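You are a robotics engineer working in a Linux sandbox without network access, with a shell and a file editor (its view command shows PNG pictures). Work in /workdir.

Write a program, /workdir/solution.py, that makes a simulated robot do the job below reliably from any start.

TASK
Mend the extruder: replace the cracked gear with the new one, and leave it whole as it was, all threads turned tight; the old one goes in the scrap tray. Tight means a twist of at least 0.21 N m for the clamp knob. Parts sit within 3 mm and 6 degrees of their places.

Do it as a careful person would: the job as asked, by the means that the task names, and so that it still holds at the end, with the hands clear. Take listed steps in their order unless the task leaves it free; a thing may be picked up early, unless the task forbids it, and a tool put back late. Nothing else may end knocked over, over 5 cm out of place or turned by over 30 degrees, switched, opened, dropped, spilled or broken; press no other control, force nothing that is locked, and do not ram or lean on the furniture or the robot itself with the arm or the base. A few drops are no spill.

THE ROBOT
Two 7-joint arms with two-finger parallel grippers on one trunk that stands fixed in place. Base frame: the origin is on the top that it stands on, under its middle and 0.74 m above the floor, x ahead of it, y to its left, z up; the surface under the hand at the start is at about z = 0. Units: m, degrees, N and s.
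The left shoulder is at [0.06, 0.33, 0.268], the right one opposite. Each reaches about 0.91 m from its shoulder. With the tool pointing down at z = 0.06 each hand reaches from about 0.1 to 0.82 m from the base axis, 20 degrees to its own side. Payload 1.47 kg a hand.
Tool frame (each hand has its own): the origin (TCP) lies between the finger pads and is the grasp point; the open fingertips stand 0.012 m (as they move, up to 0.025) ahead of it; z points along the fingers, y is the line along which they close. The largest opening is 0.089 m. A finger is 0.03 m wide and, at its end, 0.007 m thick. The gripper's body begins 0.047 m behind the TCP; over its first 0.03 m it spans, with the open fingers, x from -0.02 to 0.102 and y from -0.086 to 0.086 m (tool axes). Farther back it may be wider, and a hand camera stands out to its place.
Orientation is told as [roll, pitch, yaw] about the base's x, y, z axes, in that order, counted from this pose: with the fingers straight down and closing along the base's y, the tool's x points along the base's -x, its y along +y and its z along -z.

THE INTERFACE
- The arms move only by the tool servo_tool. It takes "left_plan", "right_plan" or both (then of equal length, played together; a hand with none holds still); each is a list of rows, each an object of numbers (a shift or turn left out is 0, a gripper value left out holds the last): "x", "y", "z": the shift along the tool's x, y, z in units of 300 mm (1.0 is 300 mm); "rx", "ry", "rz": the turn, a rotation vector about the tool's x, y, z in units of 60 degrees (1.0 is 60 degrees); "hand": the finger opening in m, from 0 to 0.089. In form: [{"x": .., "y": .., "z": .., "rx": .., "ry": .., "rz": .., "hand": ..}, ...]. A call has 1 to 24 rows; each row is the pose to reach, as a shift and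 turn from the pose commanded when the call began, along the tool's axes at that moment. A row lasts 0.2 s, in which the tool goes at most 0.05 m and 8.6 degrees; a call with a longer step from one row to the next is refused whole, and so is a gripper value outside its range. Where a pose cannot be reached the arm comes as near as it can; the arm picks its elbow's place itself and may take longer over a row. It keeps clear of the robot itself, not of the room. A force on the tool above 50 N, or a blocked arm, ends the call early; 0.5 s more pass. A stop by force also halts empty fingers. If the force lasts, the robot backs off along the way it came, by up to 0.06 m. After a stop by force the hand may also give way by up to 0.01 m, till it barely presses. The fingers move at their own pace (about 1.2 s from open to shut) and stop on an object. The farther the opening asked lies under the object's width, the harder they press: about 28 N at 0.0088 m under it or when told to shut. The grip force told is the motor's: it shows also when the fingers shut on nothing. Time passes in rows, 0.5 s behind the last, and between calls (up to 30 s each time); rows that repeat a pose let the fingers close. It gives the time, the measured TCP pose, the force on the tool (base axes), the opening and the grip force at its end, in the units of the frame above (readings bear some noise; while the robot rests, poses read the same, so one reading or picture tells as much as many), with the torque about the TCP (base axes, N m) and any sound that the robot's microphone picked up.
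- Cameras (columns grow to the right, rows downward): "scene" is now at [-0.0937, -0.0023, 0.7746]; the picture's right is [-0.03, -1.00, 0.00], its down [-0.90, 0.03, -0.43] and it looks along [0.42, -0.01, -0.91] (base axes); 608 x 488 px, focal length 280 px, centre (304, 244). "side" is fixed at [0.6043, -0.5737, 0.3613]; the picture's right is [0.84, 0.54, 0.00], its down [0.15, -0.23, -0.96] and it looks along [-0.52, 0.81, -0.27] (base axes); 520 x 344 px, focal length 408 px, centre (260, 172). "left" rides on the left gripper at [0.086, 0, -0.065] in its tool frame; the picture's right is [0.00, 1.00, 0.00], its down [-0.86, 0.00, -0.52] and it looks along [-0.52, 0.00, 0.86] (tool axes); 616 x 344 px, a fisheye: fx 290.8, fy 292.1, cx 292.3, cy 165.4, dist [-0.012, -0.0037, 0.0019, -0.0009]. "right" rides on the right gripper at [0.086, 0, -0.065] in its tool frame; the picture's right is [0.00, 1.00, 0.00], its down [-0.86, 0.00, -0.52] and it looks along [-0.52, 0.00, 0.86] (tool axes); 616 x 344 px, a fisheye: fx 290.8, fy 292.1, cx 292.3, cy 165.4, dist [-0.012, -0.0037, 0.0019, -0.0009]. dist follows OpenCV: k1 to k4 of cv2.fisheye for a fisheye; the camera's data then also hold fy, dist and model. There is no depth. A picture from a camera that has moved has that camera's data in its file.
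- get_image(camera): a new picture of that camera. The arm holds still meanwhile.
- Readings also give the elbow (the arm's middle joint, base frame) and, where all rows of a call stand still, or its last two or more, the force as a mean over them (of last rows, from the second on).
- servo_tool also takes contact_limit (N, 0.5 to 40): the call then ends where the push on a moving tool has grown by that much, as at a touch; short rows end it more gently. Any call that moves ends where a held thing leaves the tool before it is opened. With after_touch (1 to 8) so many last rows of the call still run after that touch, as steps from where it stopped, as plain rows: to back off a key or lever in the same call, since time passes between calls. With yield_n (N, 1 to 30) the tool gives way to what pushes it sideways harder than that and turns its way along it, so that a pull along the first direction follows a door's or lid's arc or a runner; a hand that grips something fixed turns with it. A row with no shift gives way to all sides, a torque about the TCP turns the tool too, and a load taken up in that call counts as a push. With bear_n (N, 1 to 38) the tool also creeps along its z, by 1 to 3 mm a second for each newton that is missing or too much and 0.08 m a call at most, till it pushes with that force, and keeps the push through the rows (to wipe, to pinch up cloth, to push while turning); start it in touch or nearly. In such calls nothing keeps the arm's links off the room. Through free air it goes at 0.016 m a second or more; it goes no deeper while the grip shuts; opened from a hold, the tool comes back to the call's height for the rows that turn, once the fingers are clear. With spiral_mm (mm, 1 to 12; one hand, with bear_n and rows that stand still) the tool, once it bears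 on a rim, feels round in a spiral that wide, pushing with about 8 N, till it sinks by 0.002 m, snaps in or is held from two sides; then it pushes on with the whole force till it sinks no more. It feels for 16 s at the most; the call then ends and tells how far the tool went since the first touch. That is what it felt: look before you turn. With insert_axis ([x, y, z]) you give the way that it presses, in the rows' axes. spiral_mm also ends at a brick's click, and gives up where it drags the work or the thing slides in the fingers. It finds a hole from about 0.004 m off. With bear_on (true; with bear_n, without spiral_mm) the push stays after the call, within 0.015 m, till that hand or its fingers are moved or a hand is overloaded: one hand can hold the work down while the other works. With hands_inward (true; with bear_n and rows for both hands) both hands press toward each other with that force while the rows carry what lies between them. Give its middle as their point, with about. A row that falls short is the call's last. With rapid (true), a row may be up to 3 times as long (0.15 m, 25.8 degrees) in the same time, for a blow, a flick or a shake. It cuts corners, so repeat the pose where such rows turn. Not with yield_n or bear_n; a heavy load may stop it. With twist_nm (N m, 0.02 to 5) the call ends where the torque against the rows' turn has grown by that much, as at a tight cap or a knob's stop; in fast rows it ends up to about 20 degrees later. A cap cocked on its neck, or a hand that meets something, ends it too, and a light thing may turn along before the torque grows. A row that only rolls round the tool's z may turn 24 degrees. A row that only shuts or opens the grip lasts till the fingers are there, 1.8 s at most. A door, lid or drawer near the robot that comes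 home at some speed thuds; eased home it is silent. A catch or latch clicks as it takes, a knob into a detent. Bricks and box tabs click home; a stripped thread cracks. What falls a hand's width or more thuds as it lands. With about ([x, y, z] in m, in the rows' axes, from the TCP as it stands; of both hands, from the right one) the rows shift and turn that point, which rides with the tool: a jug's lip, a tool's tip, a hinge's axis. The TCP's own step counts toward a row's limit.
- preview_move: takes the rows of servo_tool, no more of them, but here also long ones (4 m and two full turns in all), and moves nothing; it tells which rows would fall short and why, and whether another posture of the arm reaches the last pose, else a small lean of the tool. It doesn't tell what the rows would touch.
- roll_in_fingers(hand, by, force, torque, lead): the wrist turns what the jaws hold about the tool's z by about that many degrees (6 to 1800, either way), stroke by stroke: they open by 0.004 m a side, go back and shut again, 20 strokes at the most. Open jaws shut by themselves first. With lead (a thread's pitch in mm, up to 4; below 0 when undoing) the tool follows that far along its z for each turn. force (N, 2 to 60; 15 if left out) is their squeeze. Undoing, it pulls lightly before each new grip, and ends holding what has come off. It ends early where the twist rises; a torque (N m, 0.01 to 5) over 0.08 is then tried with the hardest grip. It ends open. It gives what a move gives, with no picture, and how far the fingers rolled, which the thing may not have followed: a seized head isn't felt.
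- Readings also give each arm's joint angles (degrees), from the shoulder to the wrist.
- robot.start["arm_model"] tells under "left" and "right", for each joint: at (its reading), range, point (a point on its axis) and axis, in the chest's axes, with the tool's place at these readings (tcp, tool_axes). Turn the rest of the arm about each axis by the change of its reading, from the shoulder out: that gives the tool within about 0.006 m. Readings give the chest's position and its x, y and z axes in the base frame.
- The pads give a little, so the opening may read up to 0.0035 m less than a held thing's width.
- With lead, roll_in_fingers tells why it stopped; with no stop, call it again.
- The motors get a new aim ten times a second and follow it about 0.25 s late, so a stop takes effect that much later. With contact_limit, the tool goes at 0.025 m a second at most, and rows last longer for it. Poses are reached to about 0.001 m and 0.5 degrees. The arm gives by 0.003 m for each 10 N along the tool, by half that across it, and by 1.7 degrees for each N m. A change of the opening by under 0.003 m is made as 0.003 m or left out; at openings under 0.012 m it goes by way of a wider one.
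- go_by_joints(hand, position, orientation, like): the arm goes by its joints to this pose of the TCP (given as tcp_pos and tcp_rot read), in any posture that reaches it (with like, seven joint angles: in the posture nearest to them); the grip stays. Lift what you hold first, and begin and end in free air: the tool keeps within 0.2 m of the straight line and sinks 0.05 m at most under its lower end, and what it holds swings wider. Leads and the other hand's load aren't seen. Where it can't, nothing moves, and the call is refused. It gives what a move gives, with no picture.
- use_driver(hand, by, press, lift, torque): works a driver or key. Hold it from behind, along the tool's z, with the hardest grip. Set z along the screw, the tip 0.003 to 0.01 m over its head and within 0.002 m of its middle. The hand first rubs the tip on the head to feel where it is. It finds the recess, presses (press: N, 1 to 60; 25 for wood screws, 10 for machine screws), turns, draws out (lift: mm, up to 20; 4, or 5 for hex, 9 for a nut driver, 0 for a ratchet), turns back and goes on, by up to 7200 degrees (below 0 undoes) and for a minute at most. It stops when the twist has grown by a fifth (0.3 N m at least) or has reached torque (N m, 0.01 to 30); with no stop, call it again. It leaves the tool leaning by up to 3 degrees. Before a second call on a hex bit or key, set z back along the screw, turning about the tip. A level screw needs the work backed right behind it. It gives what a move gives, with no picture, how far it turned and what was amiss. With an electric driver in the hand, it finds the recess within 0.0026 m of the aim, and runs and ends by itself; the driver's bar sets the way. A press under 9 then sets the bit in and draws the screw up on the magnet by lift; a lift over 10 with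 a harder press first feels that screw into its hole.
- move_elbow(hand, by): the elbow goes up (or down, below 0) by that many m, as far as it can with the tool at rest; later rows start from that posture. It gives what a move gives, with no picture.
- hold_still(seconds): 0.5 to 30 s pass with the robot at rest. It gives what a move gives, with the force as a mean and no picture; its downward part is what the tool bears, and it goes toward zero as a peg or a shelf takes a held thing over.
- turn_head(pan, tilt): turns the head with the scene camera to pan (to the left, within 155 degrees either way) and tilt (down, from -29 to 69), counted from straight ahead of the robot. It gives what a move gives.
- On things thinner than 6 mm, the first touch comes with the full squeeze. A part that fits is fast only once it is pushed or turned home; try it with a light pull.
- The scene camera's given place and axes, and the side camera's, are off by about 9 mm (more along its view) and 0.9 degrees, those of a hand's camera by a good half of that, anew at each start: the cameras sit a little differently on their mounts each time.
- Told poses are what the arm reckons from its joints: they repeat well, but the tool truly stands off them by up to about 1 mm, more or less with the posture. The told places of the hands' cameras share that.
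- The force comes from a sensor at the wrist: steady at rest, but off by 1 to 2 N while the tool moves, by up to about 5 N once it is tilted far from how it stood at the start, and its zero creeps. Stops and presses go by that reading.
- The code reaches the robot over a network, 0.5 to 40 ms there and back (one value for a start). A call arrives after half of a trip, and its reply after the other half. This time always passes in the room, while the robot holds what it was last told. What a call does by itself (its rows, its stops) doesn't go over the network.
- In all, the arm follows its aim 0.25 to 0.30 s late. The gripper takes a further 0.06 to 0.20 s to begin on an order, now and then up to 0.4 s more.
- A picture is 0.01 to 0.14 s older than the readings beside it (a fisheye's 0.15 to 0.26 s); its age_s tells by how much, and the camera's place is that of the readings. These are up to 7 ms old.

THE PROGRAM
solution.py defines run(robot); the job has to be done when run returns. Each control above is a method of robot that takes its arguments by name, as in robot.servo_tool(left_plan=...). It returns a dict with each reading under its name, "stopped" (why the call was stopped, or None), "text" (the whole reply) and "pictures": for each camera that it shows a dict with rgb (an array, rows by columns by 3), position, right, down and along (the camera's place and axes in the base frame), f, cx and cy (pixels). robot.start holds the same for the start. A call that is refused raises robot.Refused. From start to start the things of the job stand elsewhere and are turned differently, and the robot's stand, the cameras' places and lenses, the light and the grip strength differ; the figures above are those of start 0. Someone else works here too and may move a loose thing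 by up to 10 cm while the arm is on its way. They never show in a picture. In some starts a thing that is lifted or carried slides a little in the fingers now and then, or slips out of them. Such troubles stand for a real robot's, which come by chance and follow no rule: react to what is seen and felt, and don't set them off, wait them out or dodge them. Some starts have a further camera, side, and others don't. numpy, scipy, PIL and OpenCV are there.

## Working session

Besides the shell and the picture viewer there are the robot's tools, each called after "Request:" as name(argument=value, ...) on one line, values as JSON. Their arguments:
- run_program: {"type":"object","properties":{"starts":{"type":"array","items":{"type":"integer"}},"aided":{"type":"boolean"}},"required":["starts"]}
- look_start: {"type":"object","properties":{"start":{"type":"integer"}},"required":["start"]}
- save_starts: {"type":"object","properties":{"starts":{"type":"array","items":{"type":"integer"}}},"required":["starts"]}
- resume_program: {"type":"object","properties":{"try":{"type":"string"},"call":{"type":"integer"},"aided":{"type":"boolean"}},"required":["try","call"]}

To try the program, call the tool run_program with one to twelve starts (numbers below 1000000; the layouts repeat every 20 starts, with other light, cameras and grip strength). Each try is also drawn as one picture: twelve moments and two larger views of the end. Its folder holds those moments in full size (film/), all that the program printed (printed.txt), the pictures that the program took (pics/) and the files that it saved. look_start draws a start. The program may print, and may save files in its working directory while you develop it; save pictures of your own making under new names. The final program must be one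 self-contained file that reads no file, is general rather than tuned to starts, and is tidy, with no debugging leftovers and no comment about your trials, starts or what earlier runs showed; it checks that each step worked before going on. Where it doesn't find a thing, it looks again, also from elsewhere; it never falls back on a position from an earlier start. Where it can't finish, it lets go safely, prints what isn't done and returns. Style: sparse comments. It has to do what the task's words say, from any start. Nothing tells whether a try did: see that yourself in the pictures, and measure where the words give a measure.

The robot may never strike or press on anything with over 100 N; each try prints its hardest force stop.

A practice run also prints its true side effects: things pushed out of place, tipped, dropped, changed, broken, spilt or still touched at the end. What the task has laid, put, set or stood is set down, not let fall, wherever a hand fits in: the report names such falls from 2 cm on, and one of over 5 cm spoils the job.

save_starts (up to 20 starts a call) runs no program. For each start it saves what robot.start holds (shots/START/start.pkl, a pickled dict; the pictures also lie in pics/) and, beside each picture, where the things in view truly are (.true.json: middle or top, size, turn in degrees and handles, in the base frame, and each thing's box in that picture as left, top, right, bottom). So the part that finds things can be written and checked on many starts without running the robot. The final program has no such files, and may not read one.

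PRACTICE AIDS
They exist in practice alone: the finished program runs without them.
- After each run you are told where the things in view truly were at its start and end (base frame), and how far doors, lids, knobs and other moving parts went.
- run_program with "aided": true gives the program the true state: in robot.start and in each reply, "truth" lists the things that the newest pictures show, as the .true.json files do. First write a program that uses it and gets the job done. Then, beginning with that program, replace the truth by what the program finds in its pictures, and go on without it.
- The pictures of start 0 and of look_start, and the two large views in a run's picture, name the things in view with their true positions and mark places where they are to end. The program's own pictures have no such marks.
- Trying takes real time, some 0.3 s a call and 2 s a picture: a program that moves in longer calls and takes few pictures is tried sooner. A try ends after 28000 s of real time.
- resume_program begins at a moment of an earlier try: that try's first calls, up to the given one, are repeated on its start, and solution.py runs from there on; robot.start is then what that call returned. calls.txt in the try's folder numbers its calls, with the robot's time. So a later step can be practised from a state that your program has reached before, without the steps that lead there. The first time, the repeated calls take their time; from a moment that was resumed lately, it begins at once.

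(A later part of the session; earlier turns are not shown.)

View /workdir/runs/042_start101/film.png

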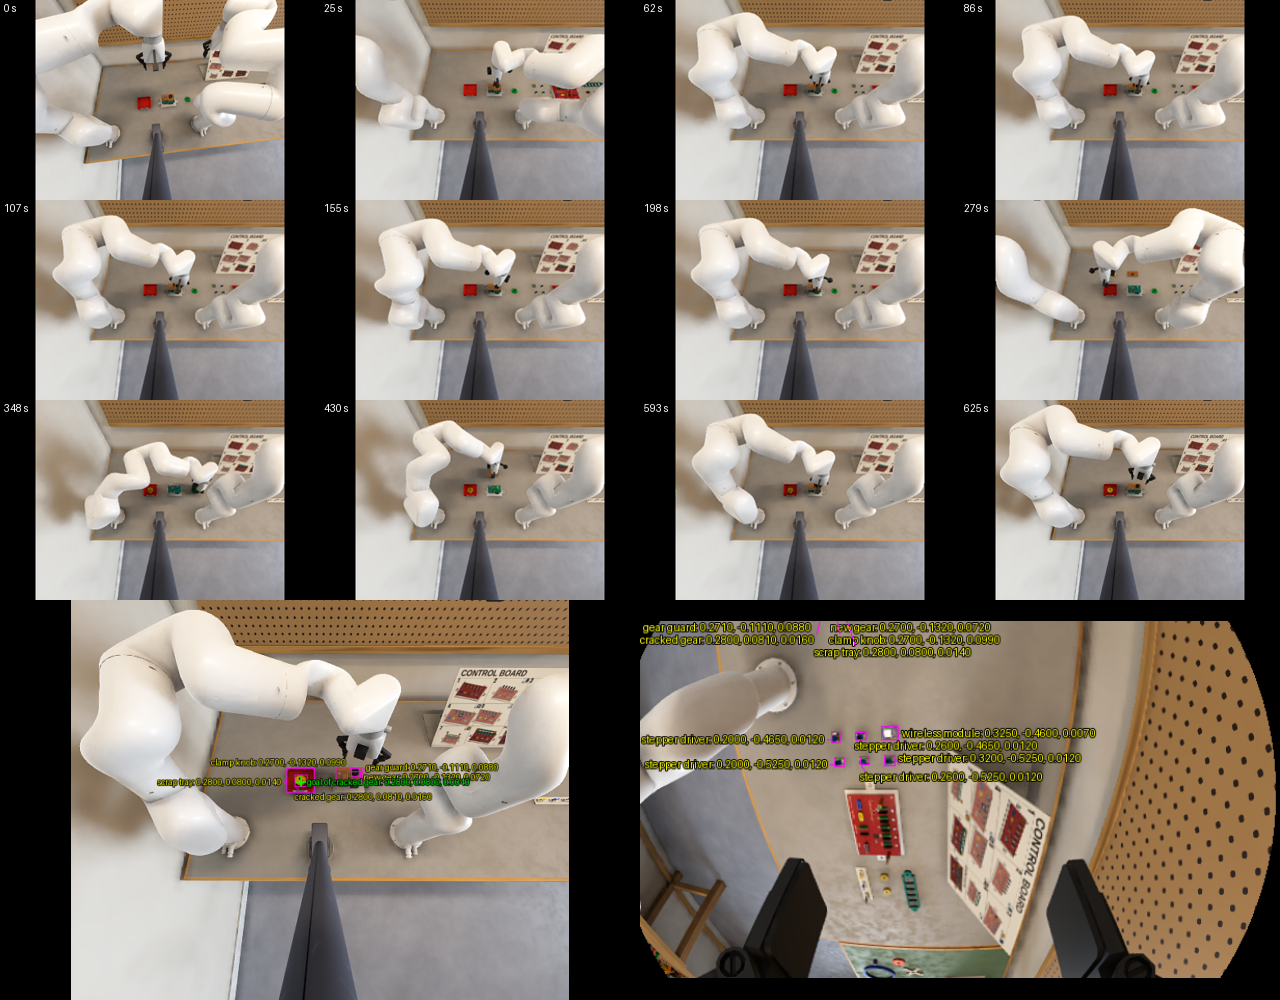

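```bash
cd /workdir && cat p1.py p2.py | cmp - solution.py && cmp solution.py runs/042_start101/solution.py && echo same; ls runs | tail -3
```

```text
same
042_start107
042_start108
042_start109
```

Request:
run_program(starts=[110,111,112,113,114,115,116,117,118,119])

```text
start 110: the program ran to its end; ended at 676 s after 485 calls; force stops 0; side effects: none; picture: runs/043_start110/film.png
truly, at the start (base frame, m): new gear middle [0.4, -0.147, 0.012], turned 127.0 degrees; gear guard middle [0.27, -0.061, 0.088], turned -90.0 degrees; clamp knob middle [0.27, -0.082, 0.099], turned -90.0 degrees; cracked gear middle [0.27, -0.082, 0.072], turned -82.0 degrees; scrap top [0.28, 0.13, 0.004], turned -90.0 degrees; wireless module middle [0.325, -0.41, 0.007], turned -84.0 degrees; stepper driver middle [0.26, -0.415, 0.012], turned 90.0 degrees; stepper driver middle [0.32, -0.475, 0.012], turned -78.0 degrees; stepper driver middle [0.2, -0.415, 0.012], turned 0.0 degrees; scrap tray middle [0.28, 0.13, 0.014], turned -90.0 degrees; stepper driver middle [0.26, -0.475, 0.012], turned -98.0 degrees; stepper driver middle [0.2, -0.475, 0.012], turned -90.0 degrees
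truly, at the end (base frame, m): new gear middle [0.27, -0.082, 0.072], turned 126.0 degrees; gear guard middle [0.271, -0.061, 0.088], turned -90.0 degrees; clamp knob middle [0.27, -0.082, 0.099], turned 94.0 degrees; cracked gear middle [0.281, 0.131, 0.016], turned -111.0 degrees; scrap top [0.28, 0.13, 0.004], turned -90.0 degrees; scrap tray middle [0.28, 0.13, 0.014], turned -90.0 degrees; stepper driver middle [0.26, -0.415, 0.012], turned 90.0 degrees; wireless module middle [0.325, -0.41, 0.007], turned -84.0 degrees; stepper driver middle [0.2, -0.415, 0.012], turned 0.0 degrees; stepper driver middle [0.26, -0.475, 0.012], turned -98.0 degrees; stepper driver middle [0.32, -0.475, 0.012], turned -78.0 degrees; stepper driver middle [0.2, -0.475, 0.012], turned -90.0 degrees
Trying again: the cracked gear left the fingers
Trying again: the cracked gear left the fingers
Trying again: the knob is no longer where it was
The extruder is mended.

start 111: the program ran to its end; ended at 562 s after 406 calls; force stops 0; side effects: none; picture: runs/043_start111/film.png
truly, at the start (base frame, m): new gear middle [0.318, -0.102, 0.012], turned 43.0 degrees; gear guard middle [0.32, 0.089, 0.088], turned -90.0 degrees; clamp knob middle [0.32, 0.068, 0.099], turned -90.0 degrees; cracked gear middle [0.32, 0.068, 0.072], turned -82.0 degrees; scrap top [0.33, 0.28, 0.004], turned -90.0 degrees; scrap tray middle [0.33, 0.28, 0.014], turned -90.0 degrees; wireless module middle [0.375, -0.26, 0.007], turned -84.0 degrees; stepper driver middle [0.31, -0.265, 0.012], turned 90.0 degrees; stepper driver middle [0.25, -0.265, 0.012], turned 0.0 degrees; stepper driver middle [0.37, -0.325, 0.012], turned -78.0 degrees; stepper driver middle [0.31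, -0.325, 0.012], turned -98.0 degrees; stepper driver middle [0.25, -0.325, 0.012], turned -90.0 degrees
truly, at the end (base frame, m): new gear middle [0.32, 0.068, 0.072], turned 36.0 degrees; gear guard middle [0.32, 0.09, 0.088], turned -90.0 degrees; clamp knob middle [0.32, 0.068, 0.099], turned 91.0 degrees; cracked gear middle [0.33, 0.279, 0.016], turned -73.0 degrees; scrap top [0.33, 0.28, 0.004], turned -90.0 degrees; scrap tray middle [0.33, 0.28, 0.014], turned -90.0 degrees; stepper driver middle [0.31, -0.265, 0.012], turned 90.0 degrees; wireless module middle [0.375, -0.26, 0.007], turned -84.0 degrees; stepper driver middle [0.25, -0.265, 0.012], turned 0.0 degrees; stepper driver middle [0.31, -0.325, 0.012], turned -98.0 degrees; stepper driver middle [0.37, -0.325, 0.012], turned -78.0 degrees; stepper driver middle [0.25, -0.325, 0.012], turned -90.0 degrees
The extruder is mended.

start 112: the program ran to its end; ended at 603 s after 433 calls; force stops 0; side effects: none; picture: runs/043_start112/film.png
truly, at the start (base frame, m): new gear middle [0.383, -0.005, 0.012], turned -58.0 degrees; gear guard middle [0.23, 0.061, 0.088], turned 90.0 degrees; clamp knob middle [0.23, 0.082, 0.099], turned 90.0 degrees; cracked gear middle [0.23, 0.082, 0.072], turned 97.0 degrees; scrap top [0.22, -0.13, 0.004], turned 90.0 degrees; stepper driver middle [0.3, 0.415, 0.012], turned 180.0 degrees; scrap tray middle [0.22, -0.13, 0.014], turned 90.0 degrees; stepper driver middle [0.24, 0.415, 0.012], turned -90.0 degrees; stepper driver middle [0.3, 0.475, 0.012], turned 90.0 degrees; wireless module middle [0.175, 0.41, 0.007], turned 96.0 degrees; stepper driver middle [0.24, 0.475, 0.012], turned 82.0 degrees; stepper driver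 middle [0.18, 0.475, 0.012], turned 102.0 degrees
truly, at the end (base frame, m): new gear middle [0.23, 0.082, 0.072], turned -54.0 degrees; gear guard middle [0.23, 0.061, 0.088], turned 90.0 degrees; clamp knob middle [0.23, 0.082, 0.099], turned -109.0 degrees; cracked gear middle [0.221, -0.13, 0.016], turned 137.0 degrees; scrap top [0.22, -0.13, 0.004], turned 90.0 degrees; scrap tray middle [0.22, -0.13, 0.014], turned 90.0 degrees; stepper driver middle [0.24, 0.415, 0.012], turned -90.0 degrees; wireless module middle [0.175, 0.41, 0.007], turned 96.0 degrees; stepper driver middle [0.3, 0.415, 0.012], turned 180.0 degrees; stepper driver middle [0.24, 0.475, 0.012], turned 82.0 degrees; stepper driver middle [0.3, 0.475, 0.012], turned 90.0 degrees
The extruder is mended.

start 113: the program ran to its end; ended at 546 s after 399 calls; force stops 0; side effects: none; picture: runs/043_start113/film.png
truly, at the start (base frame, m): new gear middle [0.195, 0.026, 0.012], turned -26.0 degrees; gear guard middle [0.32, 0.089, 0.088], turned -90.0 degrees; clamp knob middle [0.32, 0.068, 0.099], turned -90.0 degrees; cracked gear middle [0.32, 0.068, 0.072], turned -82.0 degrees; scrap top [0.33, 0.28, 0.004], turned -90.0 degrees; scrap tray middle [0.33, 0.28, 0.014], turned -90.0 degrees; stepper driver middle [0.31, -0.265, 0.012], turned 90.0 degrees; wireless module middle [0.375, -0.26, 0.007], turned -84.0 degrees; stepper driver middle [0.25, -0.265, 0.012], turned 0.0 degrees; stepper driver middle [0.31, -0.325, 0.012], turned -98.0 degrees
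truly, at the end (base frame, m): new gear middle [0.32, 0.068, 0.072], turned -39.0 degrees; gear guard middle [0.32, 0.089, 0.088], turned -91.0 degrees; clamp knob middle [0.32, 0.068, 0.099], turned 32.0 degrees; cracked gear middle [0.331, 0.279, 0.016], turned -72.0 degrees; scrap top [0.33, 0.28, 0.004], turned -90.0 degrees; scrap tray middle [0.33, 0.28, 0.014], turned -90.0 degrees; stepper driver middle [0.31, -0.265, 0.012], turned 90.0 degrees; wireless module middle [0.375, -0.26, 0.007], turned -84.0 degrees; stepper driver middle [0.25, -0.265, 0.012], turned 0.0 degrees; stepper driver middle [0.31, -0.325, 0.012], turned -98.0 degrees; stepper driver middle [0.37, -0.325, 0.012], turned -78.0 degrees; stepper driver middle [0.25, -0.325, 0.012], turned -90.0 degrees
The extruder is mended.

start 114: the program ran to its end; ended at 551 s after 399 calls; force stops 0; side effects: none; picture: runs/043_start114/film.png
truly, at the start (base frame, m): new gear middle [0.267, -0.219, 0.012], turned -50.0 degrees; gear guard middle [0.32, -0.061, 0.088], turned -90.0 degrees; clamp knob middle [0.32, -0.082, 0.099], turned -90.0 degrees; cracked gear middle [0.32, -0.082, 0.072], turned -82.0 degrees; scrap top [0.33, 0.13, 0.004], turned -90.0 degrees; scrap tray middle [0.33, 0.13, 0.014], turned -90.0 degrees; wireless module middle [0.375, -0.41, 0.007], turned -84.0 degrees; stepper driver middle [0.31, -0.415, 0.012], turned 90.0 degrees; stepper driver middle [0.25, -0.415, 0.012], turned 0.0 degrees; stepper driver middle [0.37, -0.475, 0.012], turned -78.0 degrees; stepper driver middle [0.31, -0.475, 0.012], turned -98.0 degrees; stepper driver middle [0.25, -0.475, 0.012], turned -90.0 degrees
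truly, at the end (base frame, m): new gear middle [0.32, -0.082, 0.072], turned -54.0 degrees; gear guard middle [0.321, -0.061, 0.088], turned -90.0 degrees; clamp knob middle [0.32, -0.082, 0.099], turned 84.0 degrees; cracked gear middle [0.329, 0.131, 0.016], turned -88.0 degrees; scrap top [0.33, 0.13, 0.004], turned -90.0 degrees; scrap tray middle [0.33, 0.13, 0.014], turned -90.0 degrees; stepper driver middle [0.31, -0.415, 0.012], turned 90.0 degrees; wireless module middle [0.375, -0.41, 0.007], turned -84.0 degrees; stepper driver middle [0.25, -0.415, 0.012], turned 0.0 degrees; stepper driver middle [0.31, -0.475, 0.012], turned -98.0 degrees; stepper driver middle [0.37, -0.475, 0.012], turned -78.0 degrees; stepper driver middle [0.25, -0.475, 0.012], turned -90.0 degrees
The extruder is mended.

start 115: the program ran to its end; ended at 617 s after 439 calls; force stops 0; side effects: none; picture: runs/043_start115/film.png
truly, at the start (base frame, m): new gear middle [0.39, 0.06, 0.012], turned 98.0 degrees; gear guard middle [0.27, -0.011, 0.088], turned -90.0 degrees; clamp knob middle [0.27, -0.032, 0.099], turned -90.0 degrees; cracked gear middle [0.27, -0.032, 0.072], turned -82.0 degrees; scrap top [0.28, 0.18, 0.004], turned -90.0 degrees; scrap tray middle [0.28, 0.18, 0.014], turned -90.0 degrees; wireless module middle [0.325, -0.36, 0.007], turned -84.0 degrees; stepper driver middle [0.26, -0.365, 0.012], turned 90.0 degrees; stepper driver middle [0.2, -0.365, 0.012], turned 0.0 degrees; stepper driver middle [0.32, -0.425, 0.012], turned -78.0 degrees; stepper driver middle [0.26, -0.425, 0.012], turned -98.0 degrees
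truly, at the end (base frame, m): new gear middle [0.27, -0.032, 0.072], turned 98.0 degrees; gear guard middle [0.27, -0.01, 0.088], turned -90.0 degrees; clamp knob middle [0.27, -0.032, 0.099], turned 13.0 degrees; cracked gear middle [0.281, 0.178, 0.016], turned -71.0 degrees; scrap top [0.28, 0.18, 0.004], turned -90.0 degrees; scrap tray middle [0.28, 0.18, 0.014], turned -90.0 degrees; stepper driver middle [0.26, -0.365, 0.012], turned 90.0 degrees; wireless module middle [0.325, -0.36, 0.007], turned -84.0 degrees; stepper driver middle [0.2, -0.365, 0.012], turned 0.0 degrees; stepper driver middle [0.26, -0.425, 0.012], turned -98.0 degrees; stepper driver middle [0.32, -0.425, 0.012], turned -78.0 degrees; stepper driver middle [0.2, -0.425, 0.012], turned -90.0 degrees
Trying again: the guard left the fingers
Trying again: the guard lay badly
Trying again: the guard lay badly
The extruder is mended.

start 116: the program ran to its end; ended at 583 s after 432 calls; force stops 0; side effects: none; picture: runs/043_start116/film.png
truly, at the start (base frame, m): new gear middle [0.121, 0.026, 0.012], turned -116.0 degrees; gear guard middle [0.32, -0.061, 0.088], turned -90.0 degrees; clamp knob middle [0.32, -0.082, 0.099], turned -90.0 degrees; cracked gear middle [0.32, -0.082, 0.072], turned -82.0 degrees; scrap top [0.33, 0.13, 0.004], turned -90.0 degrees; scrap tray middle [0.33, 0.13, 0.014], turned -90.0 degrees; wireless module middle [0.375, -0.41, 0.007], turned -84.0 degrees; stepper driver middle [0.31, -0.415, 0.012], turned 90.0 degrees; stepper driver middle [0.25, -0.415, 0.012], turned 0.0 degrees; stepper driver middle [0.37, -0.475, 0.012], turned -78.0 degrees; stepper driver middle [0.31, -0.475, 0.012], turned -98.0 degrees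; stepper driver middle [0.25, -0.475, 0.012], turned -90.0 degrees
truly, at the end (base frame, m): new gear middle [0.32, -0.082, 0.072], turned -114.0 degrees; gear guard middle [0.32, -0.06, 0.088], turned -90.0 degrees; clamp knob middle [0.32, -0.082, 0.099], turned 30.0 degrees; cracked gear middle [0.331, 0.131, 0.016], turned -84.0 degrees; scrap top [0.33, 0.13, 0.004], turned -90.0 degrees; scrap tray middle [0.33, 0.13, 0.014], turned -90.0 degrees; stepper driver middle [0.31, -0.415, 0.012], turned 90.0 degrees; wireless module middle [0.375, -0.41, 0.007], turned -84.0 degrees; stepper driver middle [0.25, -0.415, 0.012], turned 0.0 degrees; stepper driver middle [0.31, -0.475, 0.012], turned -98.0 degrees; stepper driver middle [0.37, -0.475, 0.012], turned -78.0 degrees; stepper driver middle [0.25, -0.475, 0.012], turned -90.0 degrees
Trying again: the cracked gear left the fingers
The extruder is mended.

start 117: the program ran to its end; ended at 648 s after 470 calls; force stops 0; side effects: none; picture: runs/043_start117/film.png
truly, at the start (base frame, m): new gear middle [0.221, -0.234, 0.012], turned 90.0 degrees; gear guard middle [0.22, -0.011, 0.088], turned -90.0 degrees; clamp knob middle [0.22, -0.032, 0.099], turned -90.0 degrees; cracked gear middle [0.22, -0.032, 0.072], turned -82.0 degrees; scrap top [0.23, 0.18, 0.004], turned -90.0 degrees; wireless module middle [0.275, -0.36, 0.007], turned -84.0 degrees; stepper driver middle [0.21, -0.365, 0.012], turned 90.0 degrees; stepper driver middle [0.27, -0.425, 0.012], turned -78.0 degrees; scrap tray middle [0.23, 0.18, 0.014], turned -90.0 degrees; stepper driver middle [0.21, -0.425, 0.012], turned -98.0 degrees; stepper driver middle [0.15, -0.365, 0.012], turned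 0.0 degrees; stepper driver middle [0.15, -0.425, 0.012], turned -90.0 degrees
truly, at the end (base frame, m): new gear middle [0.22, -0.032, 0.072], turned 83.0 degrees; gear guard middle [0.221, -0.011, 0.088], turned -90.0 degrees; clamp knob middle [0.22, -0.032, 0.099], turned 90.0 degrees; cracked gear middle [0.229, 0.179, 0.016], turned -79.0 degrees; scrap top [0.23, 0.18, 0.004], turned -90.0 degrees; scrap tray middle [0.23, 0.18, 0.014], turned -90.0 degrees; stepper driver middle [0.21, -0.365, 0.012], turned 90.0 degrees; wireless module middle [0.275, -0.36, 0.007], turned -84.0 degrees; stepper driver middle [0.15, -0.365, 0.012], turned 0.0 degrees; stepper driver middle [0.21, -0.425, 0.012], turned -98.0 degrees; stepper driver middle [0.27, -0.425, 0.012], turned -78.0 degrees; stepper driver middle [0.15, -0.425, 0.012], turned -90.0 degrees
Trying again: the cracked gear is no longer where it was
The extruder is mended.

start 118: the program ran to its end; ended at 564 s after 408 calls; force stops 0; side effects: none; picture: runs/043_start118/film.png
truly, at the start (base frame, m): new gear middle [0.391, -0.209, 0.012], turned 69.0 degrees; gear guard middle [0.32, -0.061, 0.088], turned -90.0 degrees; clamp knob middle [0.32, -0.082, 0.099], turned -90.0 degrees; cracked gear middle [0.32, -0.082, 0.072], turned -82.0 degrees; scrap top [0.33, 0.13, 0.004], turned -90.0 degrees; scrap tray middle [0.33, 0.13, 0.014], turned -90.0 degrees; stepper driver middle [0.31, -0.415, 0.012], turned 90.0 degrees; wireless module middle [0.375, -0.41, 0.007], turned -84.0 degrees; stepper driver middle [0.25, -0.415, 0.012], turned 0.0 degrees; stepper driver middle [0.37, -0.475, 0.012], turned -78.0 degrees; stepper driver middle [0.31,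 -0.475, 0.012], turned -98.0 degrees; stepper driver middle [0.25, -0.475, 0.012], turned -90.0 degrees
truly, at the end (base frame, m): new gear middle [0.32, -0.082, 0.072], turned 66.0 degrees; gear guard middle [0.321, -0.061, 0.088], turned -90.0 degrees; clamp knob middle [0.32, -0.082, 0.099], turned 73.0 degrees; cracked gear middle [0.33, 0.131, 0.016], turned -87.0 degrees; scrap top [0.33, 0.13, 0.004], turned -90.0 degrees; scrap tray middle [0.33, 0.13, 0.014], turned -90.0 degrees; stepper driver middle [0.31, -0.415, 0.012], turned 90.0 degrees; wireless module middle [0.375, -0.41, 0.007], turned -84.0 degrees; stepper driver middle [0.25, -0.415, 0.012], turned 0.0 degrees; stepper driver middle [0.31, -0.475, 0.012], turned -98.0 degrees; stepper driver middle [0.37, -0.475, 0.012], turned -78.0 degrees; stepper driver middle [0.25, -0.475, 0.012], turned -90.0 degrees
The extruder is mended.

start 119: the program ran to its end; ended at 565 s after 399 calls; force stops 0; side effects: none; picture: runs/043_start119/film.png
truly, at the start (base frame, m): new gear middle [0.329, -0.084, 0.012], turned 105.0 degrees; gear guard middle [0.27, 0.039, 0.088], turned -90.0 degrees; clamp knob middle [0.27, 0.018, 0.099], turned -90.0 degrees; cracked gear middle [0.27, 0.018, 0.072], turned -82.0 degrees; scrap top [0.28, 0.23, 0.004], turned -90.0 degrees; scrap tray middle [0.28, 0.23, 0.014], turned -90.0 degrees; wireless module middle [0.325, -0.31, 0.007], turned -84.0 degrees; stepper driver middle [0.26, -0.315, 0.012], turned 90.0 degrees
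truly, at the end (base frame, m): new gear middle [0.27, 0.018, 0.072], turned 111.0 degrees; gear guard middle [0.27, 0.039, 0.088], turned -90.0 degrees; clamp knob middle [0.27, 0.018, 0.099], turned 33.0 degrees; cracked gear middle [0.28, 0.232, 0.016], turned -93.0 degrees; scrap top [0.28, 0.23, 0.004], turned -90.0 degrees; scrap tray middle [0.28, 0.23, 0.014], turned -90.0 degrees; stepper driver middle [0.26, -0.315, 0.012], turned 90.0 degrees; wireless module middle [0.325, -0.31, 0.007], turned -84.0 degrees; stepper driver middle [0.2, -0.315, 0.012], turned 0.0 degrees; stepper driver middle [0.26, -0.375, 0.012], turned -98.0 degrees; stepper driver middle [0.32, -0.375, 0.012], turned -78.0 degrees; stepper driver middle [0.2, -0.375, 0.012], turned -90.0 degrees
The extruder is mended.
```

```bash
cd /workdir && cmp solution.py runs/043_start119/solution.py && echo "solution.py is the tried file"; grep -c "left the fingers" runs/04[23]_*/printed.txt | grep -v ":0"; grep -h "Trying again" runs/04[23]_*/printed.txt | sort | uniq -c
python3 - <<'E'
# a recovery begins with a 1 s hold_still that no picture follows
for r in ('042_start101','043_start110','043_start115','043_start116'):
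    L=[l.split() for l in open(f'runs/{r}/calls.txt') if l[0].isdigit()]
    for i,l in enumerate(L[:-3]):
        if l[3]=='hold_still' and L[i+1][3]!='get_image':
            print(r,'recovery at call',l[0],l[1],'s; before:',[(m[1],m[3][:9]) for m in L[i-6:i]])
E
ls runs/043_start110/film runs/043_start110/pics | head -30
```

```text
solution.py is the tried file
runs/042_start101/printed.txt:1
runs/043_start110/printed.txt:2
runs/043_start115/printed.txt:1
runs/043_start116/printed.txt:1
      2 Trying again: the cracked gear is no longer where it was
      3 Trying again: the cracked gear left the fingers
      2 Trying again: the guard lay badly
      1 Trying again: the guard left the fingers
      1 Trying again: the knob is no longer where it was
      1 Trying again: the new gear left the fingers
042_start101 recovery at call 259 353.6 s; before: [('343.5', 'get_image'), ('344.4', 'servo_too'), ('348.3', 'servo_too'), ('349.6', 'servo_too'), ('350.9', 'servo_too'), ('352.1', 'servo_too')]
043_start110 recovery at call 177 250.0 s; before: [('240.2', 'hold_stil'), ('240.2', 'get_image'), ('241.2', 'servo_too'), ('244.9', 'servo_too'), ('246.3', 'servo_too'), ('248.5', 'servo_too')]
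043_start110 recovery at call 201 285.4 s; before: [('270.7', 'servo_too'), ('274.7', 'servo_too'), ('276.0', 'servo_too'), ('280.8', 'servo_too'), ('282.0', 'servo_too'), ('283.9', 'servo_too')]
043_start110 recovery at call 348 465.4 s; before: [('459.2', 'go_by_joi'), ('460.1', 'servo_too'), ('461.7', 'servo_too'), ('462.9', 'servo_too'), ('463.9', 'hold_stil'), ('463.9', 'get_image')]
043_start115 recovery at call 148 204.0 s; before: [('198.0', 'servo_too'), ('198.8', 'servo_too'), ('200.3', 'servo_too'), ('201.0', 'servo_too'), ('202.0', 'servo_too'), ('202.5', 'servo_too')]
043_start115 recovery at call 259 349.2 s; before: [('328.1', 'servo_too'), ('333.4', 'servo_too'), ('338.8', 'servo_too'), ('341.8', 'servo_too'), ('346.3', 'servo_too'), ('347.7', 'servo_too')]
043_start115 recovery at call 278 385.6 s; before: [('363.4', 'servo_too'), ('368.8', 'servo_too'), ('374.1', 'servo_too'), ('378.3', 'servo_too'), ('382.8', 'servo_too'), ('384.1', 'servo_too')]
043_start116 recovery at call 177 244.9 s; before: [('234.2', 'hold_stil'), ('234.2', 'get_image'), ('235.2', 'servo_too'), ('239.1', 'servo_too'), ('240.5', 'servo_too'), ('243.4', 'servo_too')]
runs/043_start110/film:
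00_0s.png
01_34s.png
02_59s.png
03_94s.png
04_117s.png
05_166s.png
06_205s.png
07_284s.png
08_354s.png
09_487s.png
10_582s.png
11_676s.png

runs/043_start110/pics:
000_left.json
000_left.png
000_right.json
000_right.png
000_scene.json
000_scene.png
000_side.json
000_side.png
006_scene.json
006_scene.png
009_right.json
009_right.png
013_right.json
013_right.png
017_right.json
```

View /workdir/runs/043_start110/film.png

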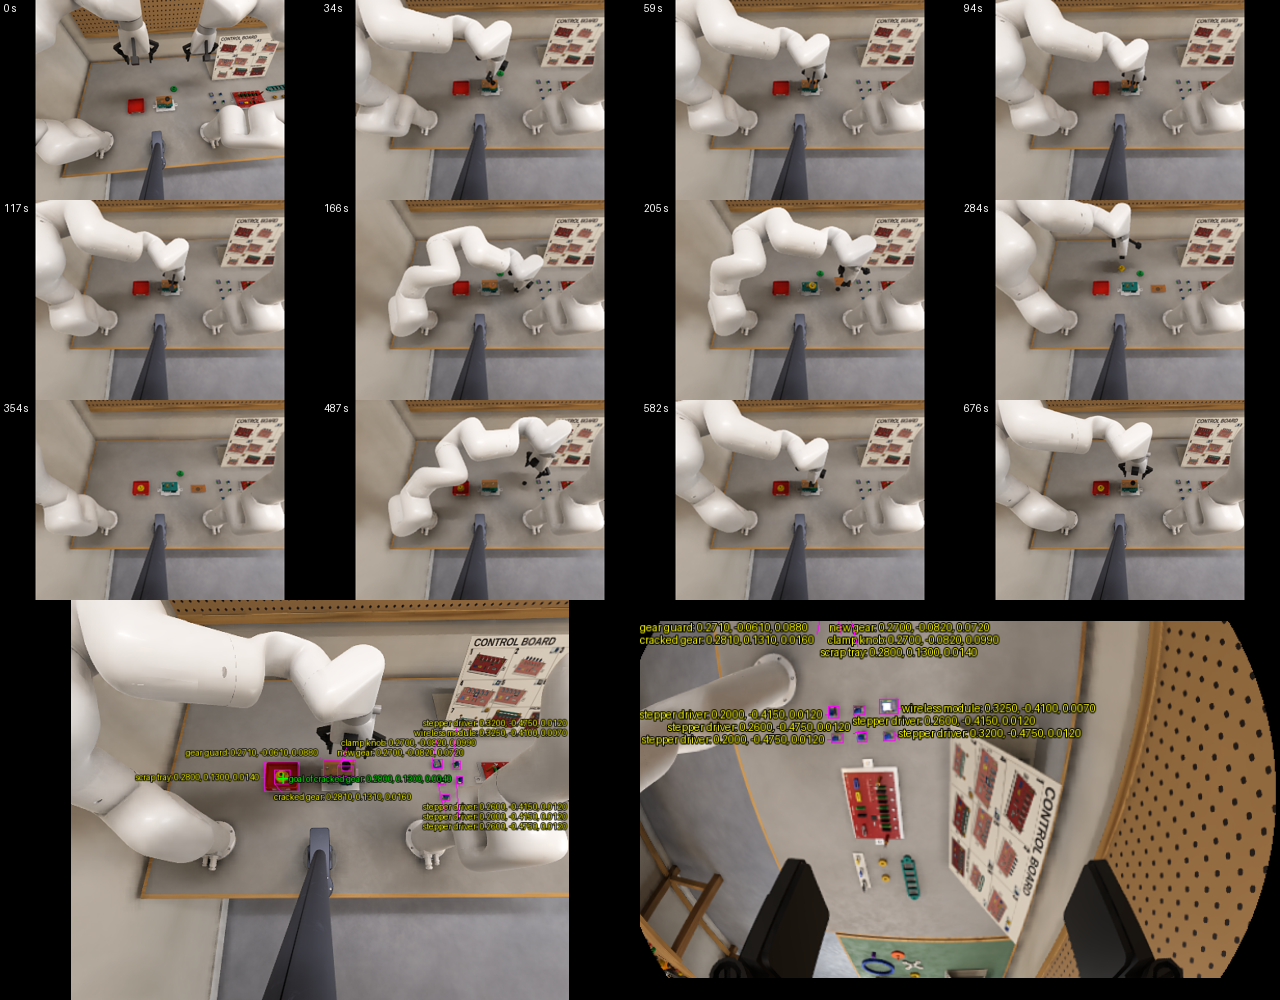

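```bash
cd /workdir && cat p1_v4.py p2_v4.py | cmp - solution.py && echo identical && python3 -m py_compile solution.py && echo compiles && wc -l solution.py && grep -nE "open\(|truth|pickle|imwrite|imread|np\.load|np\.save" solution.py
```

```text
identical
compiles
1267 solution.py
```

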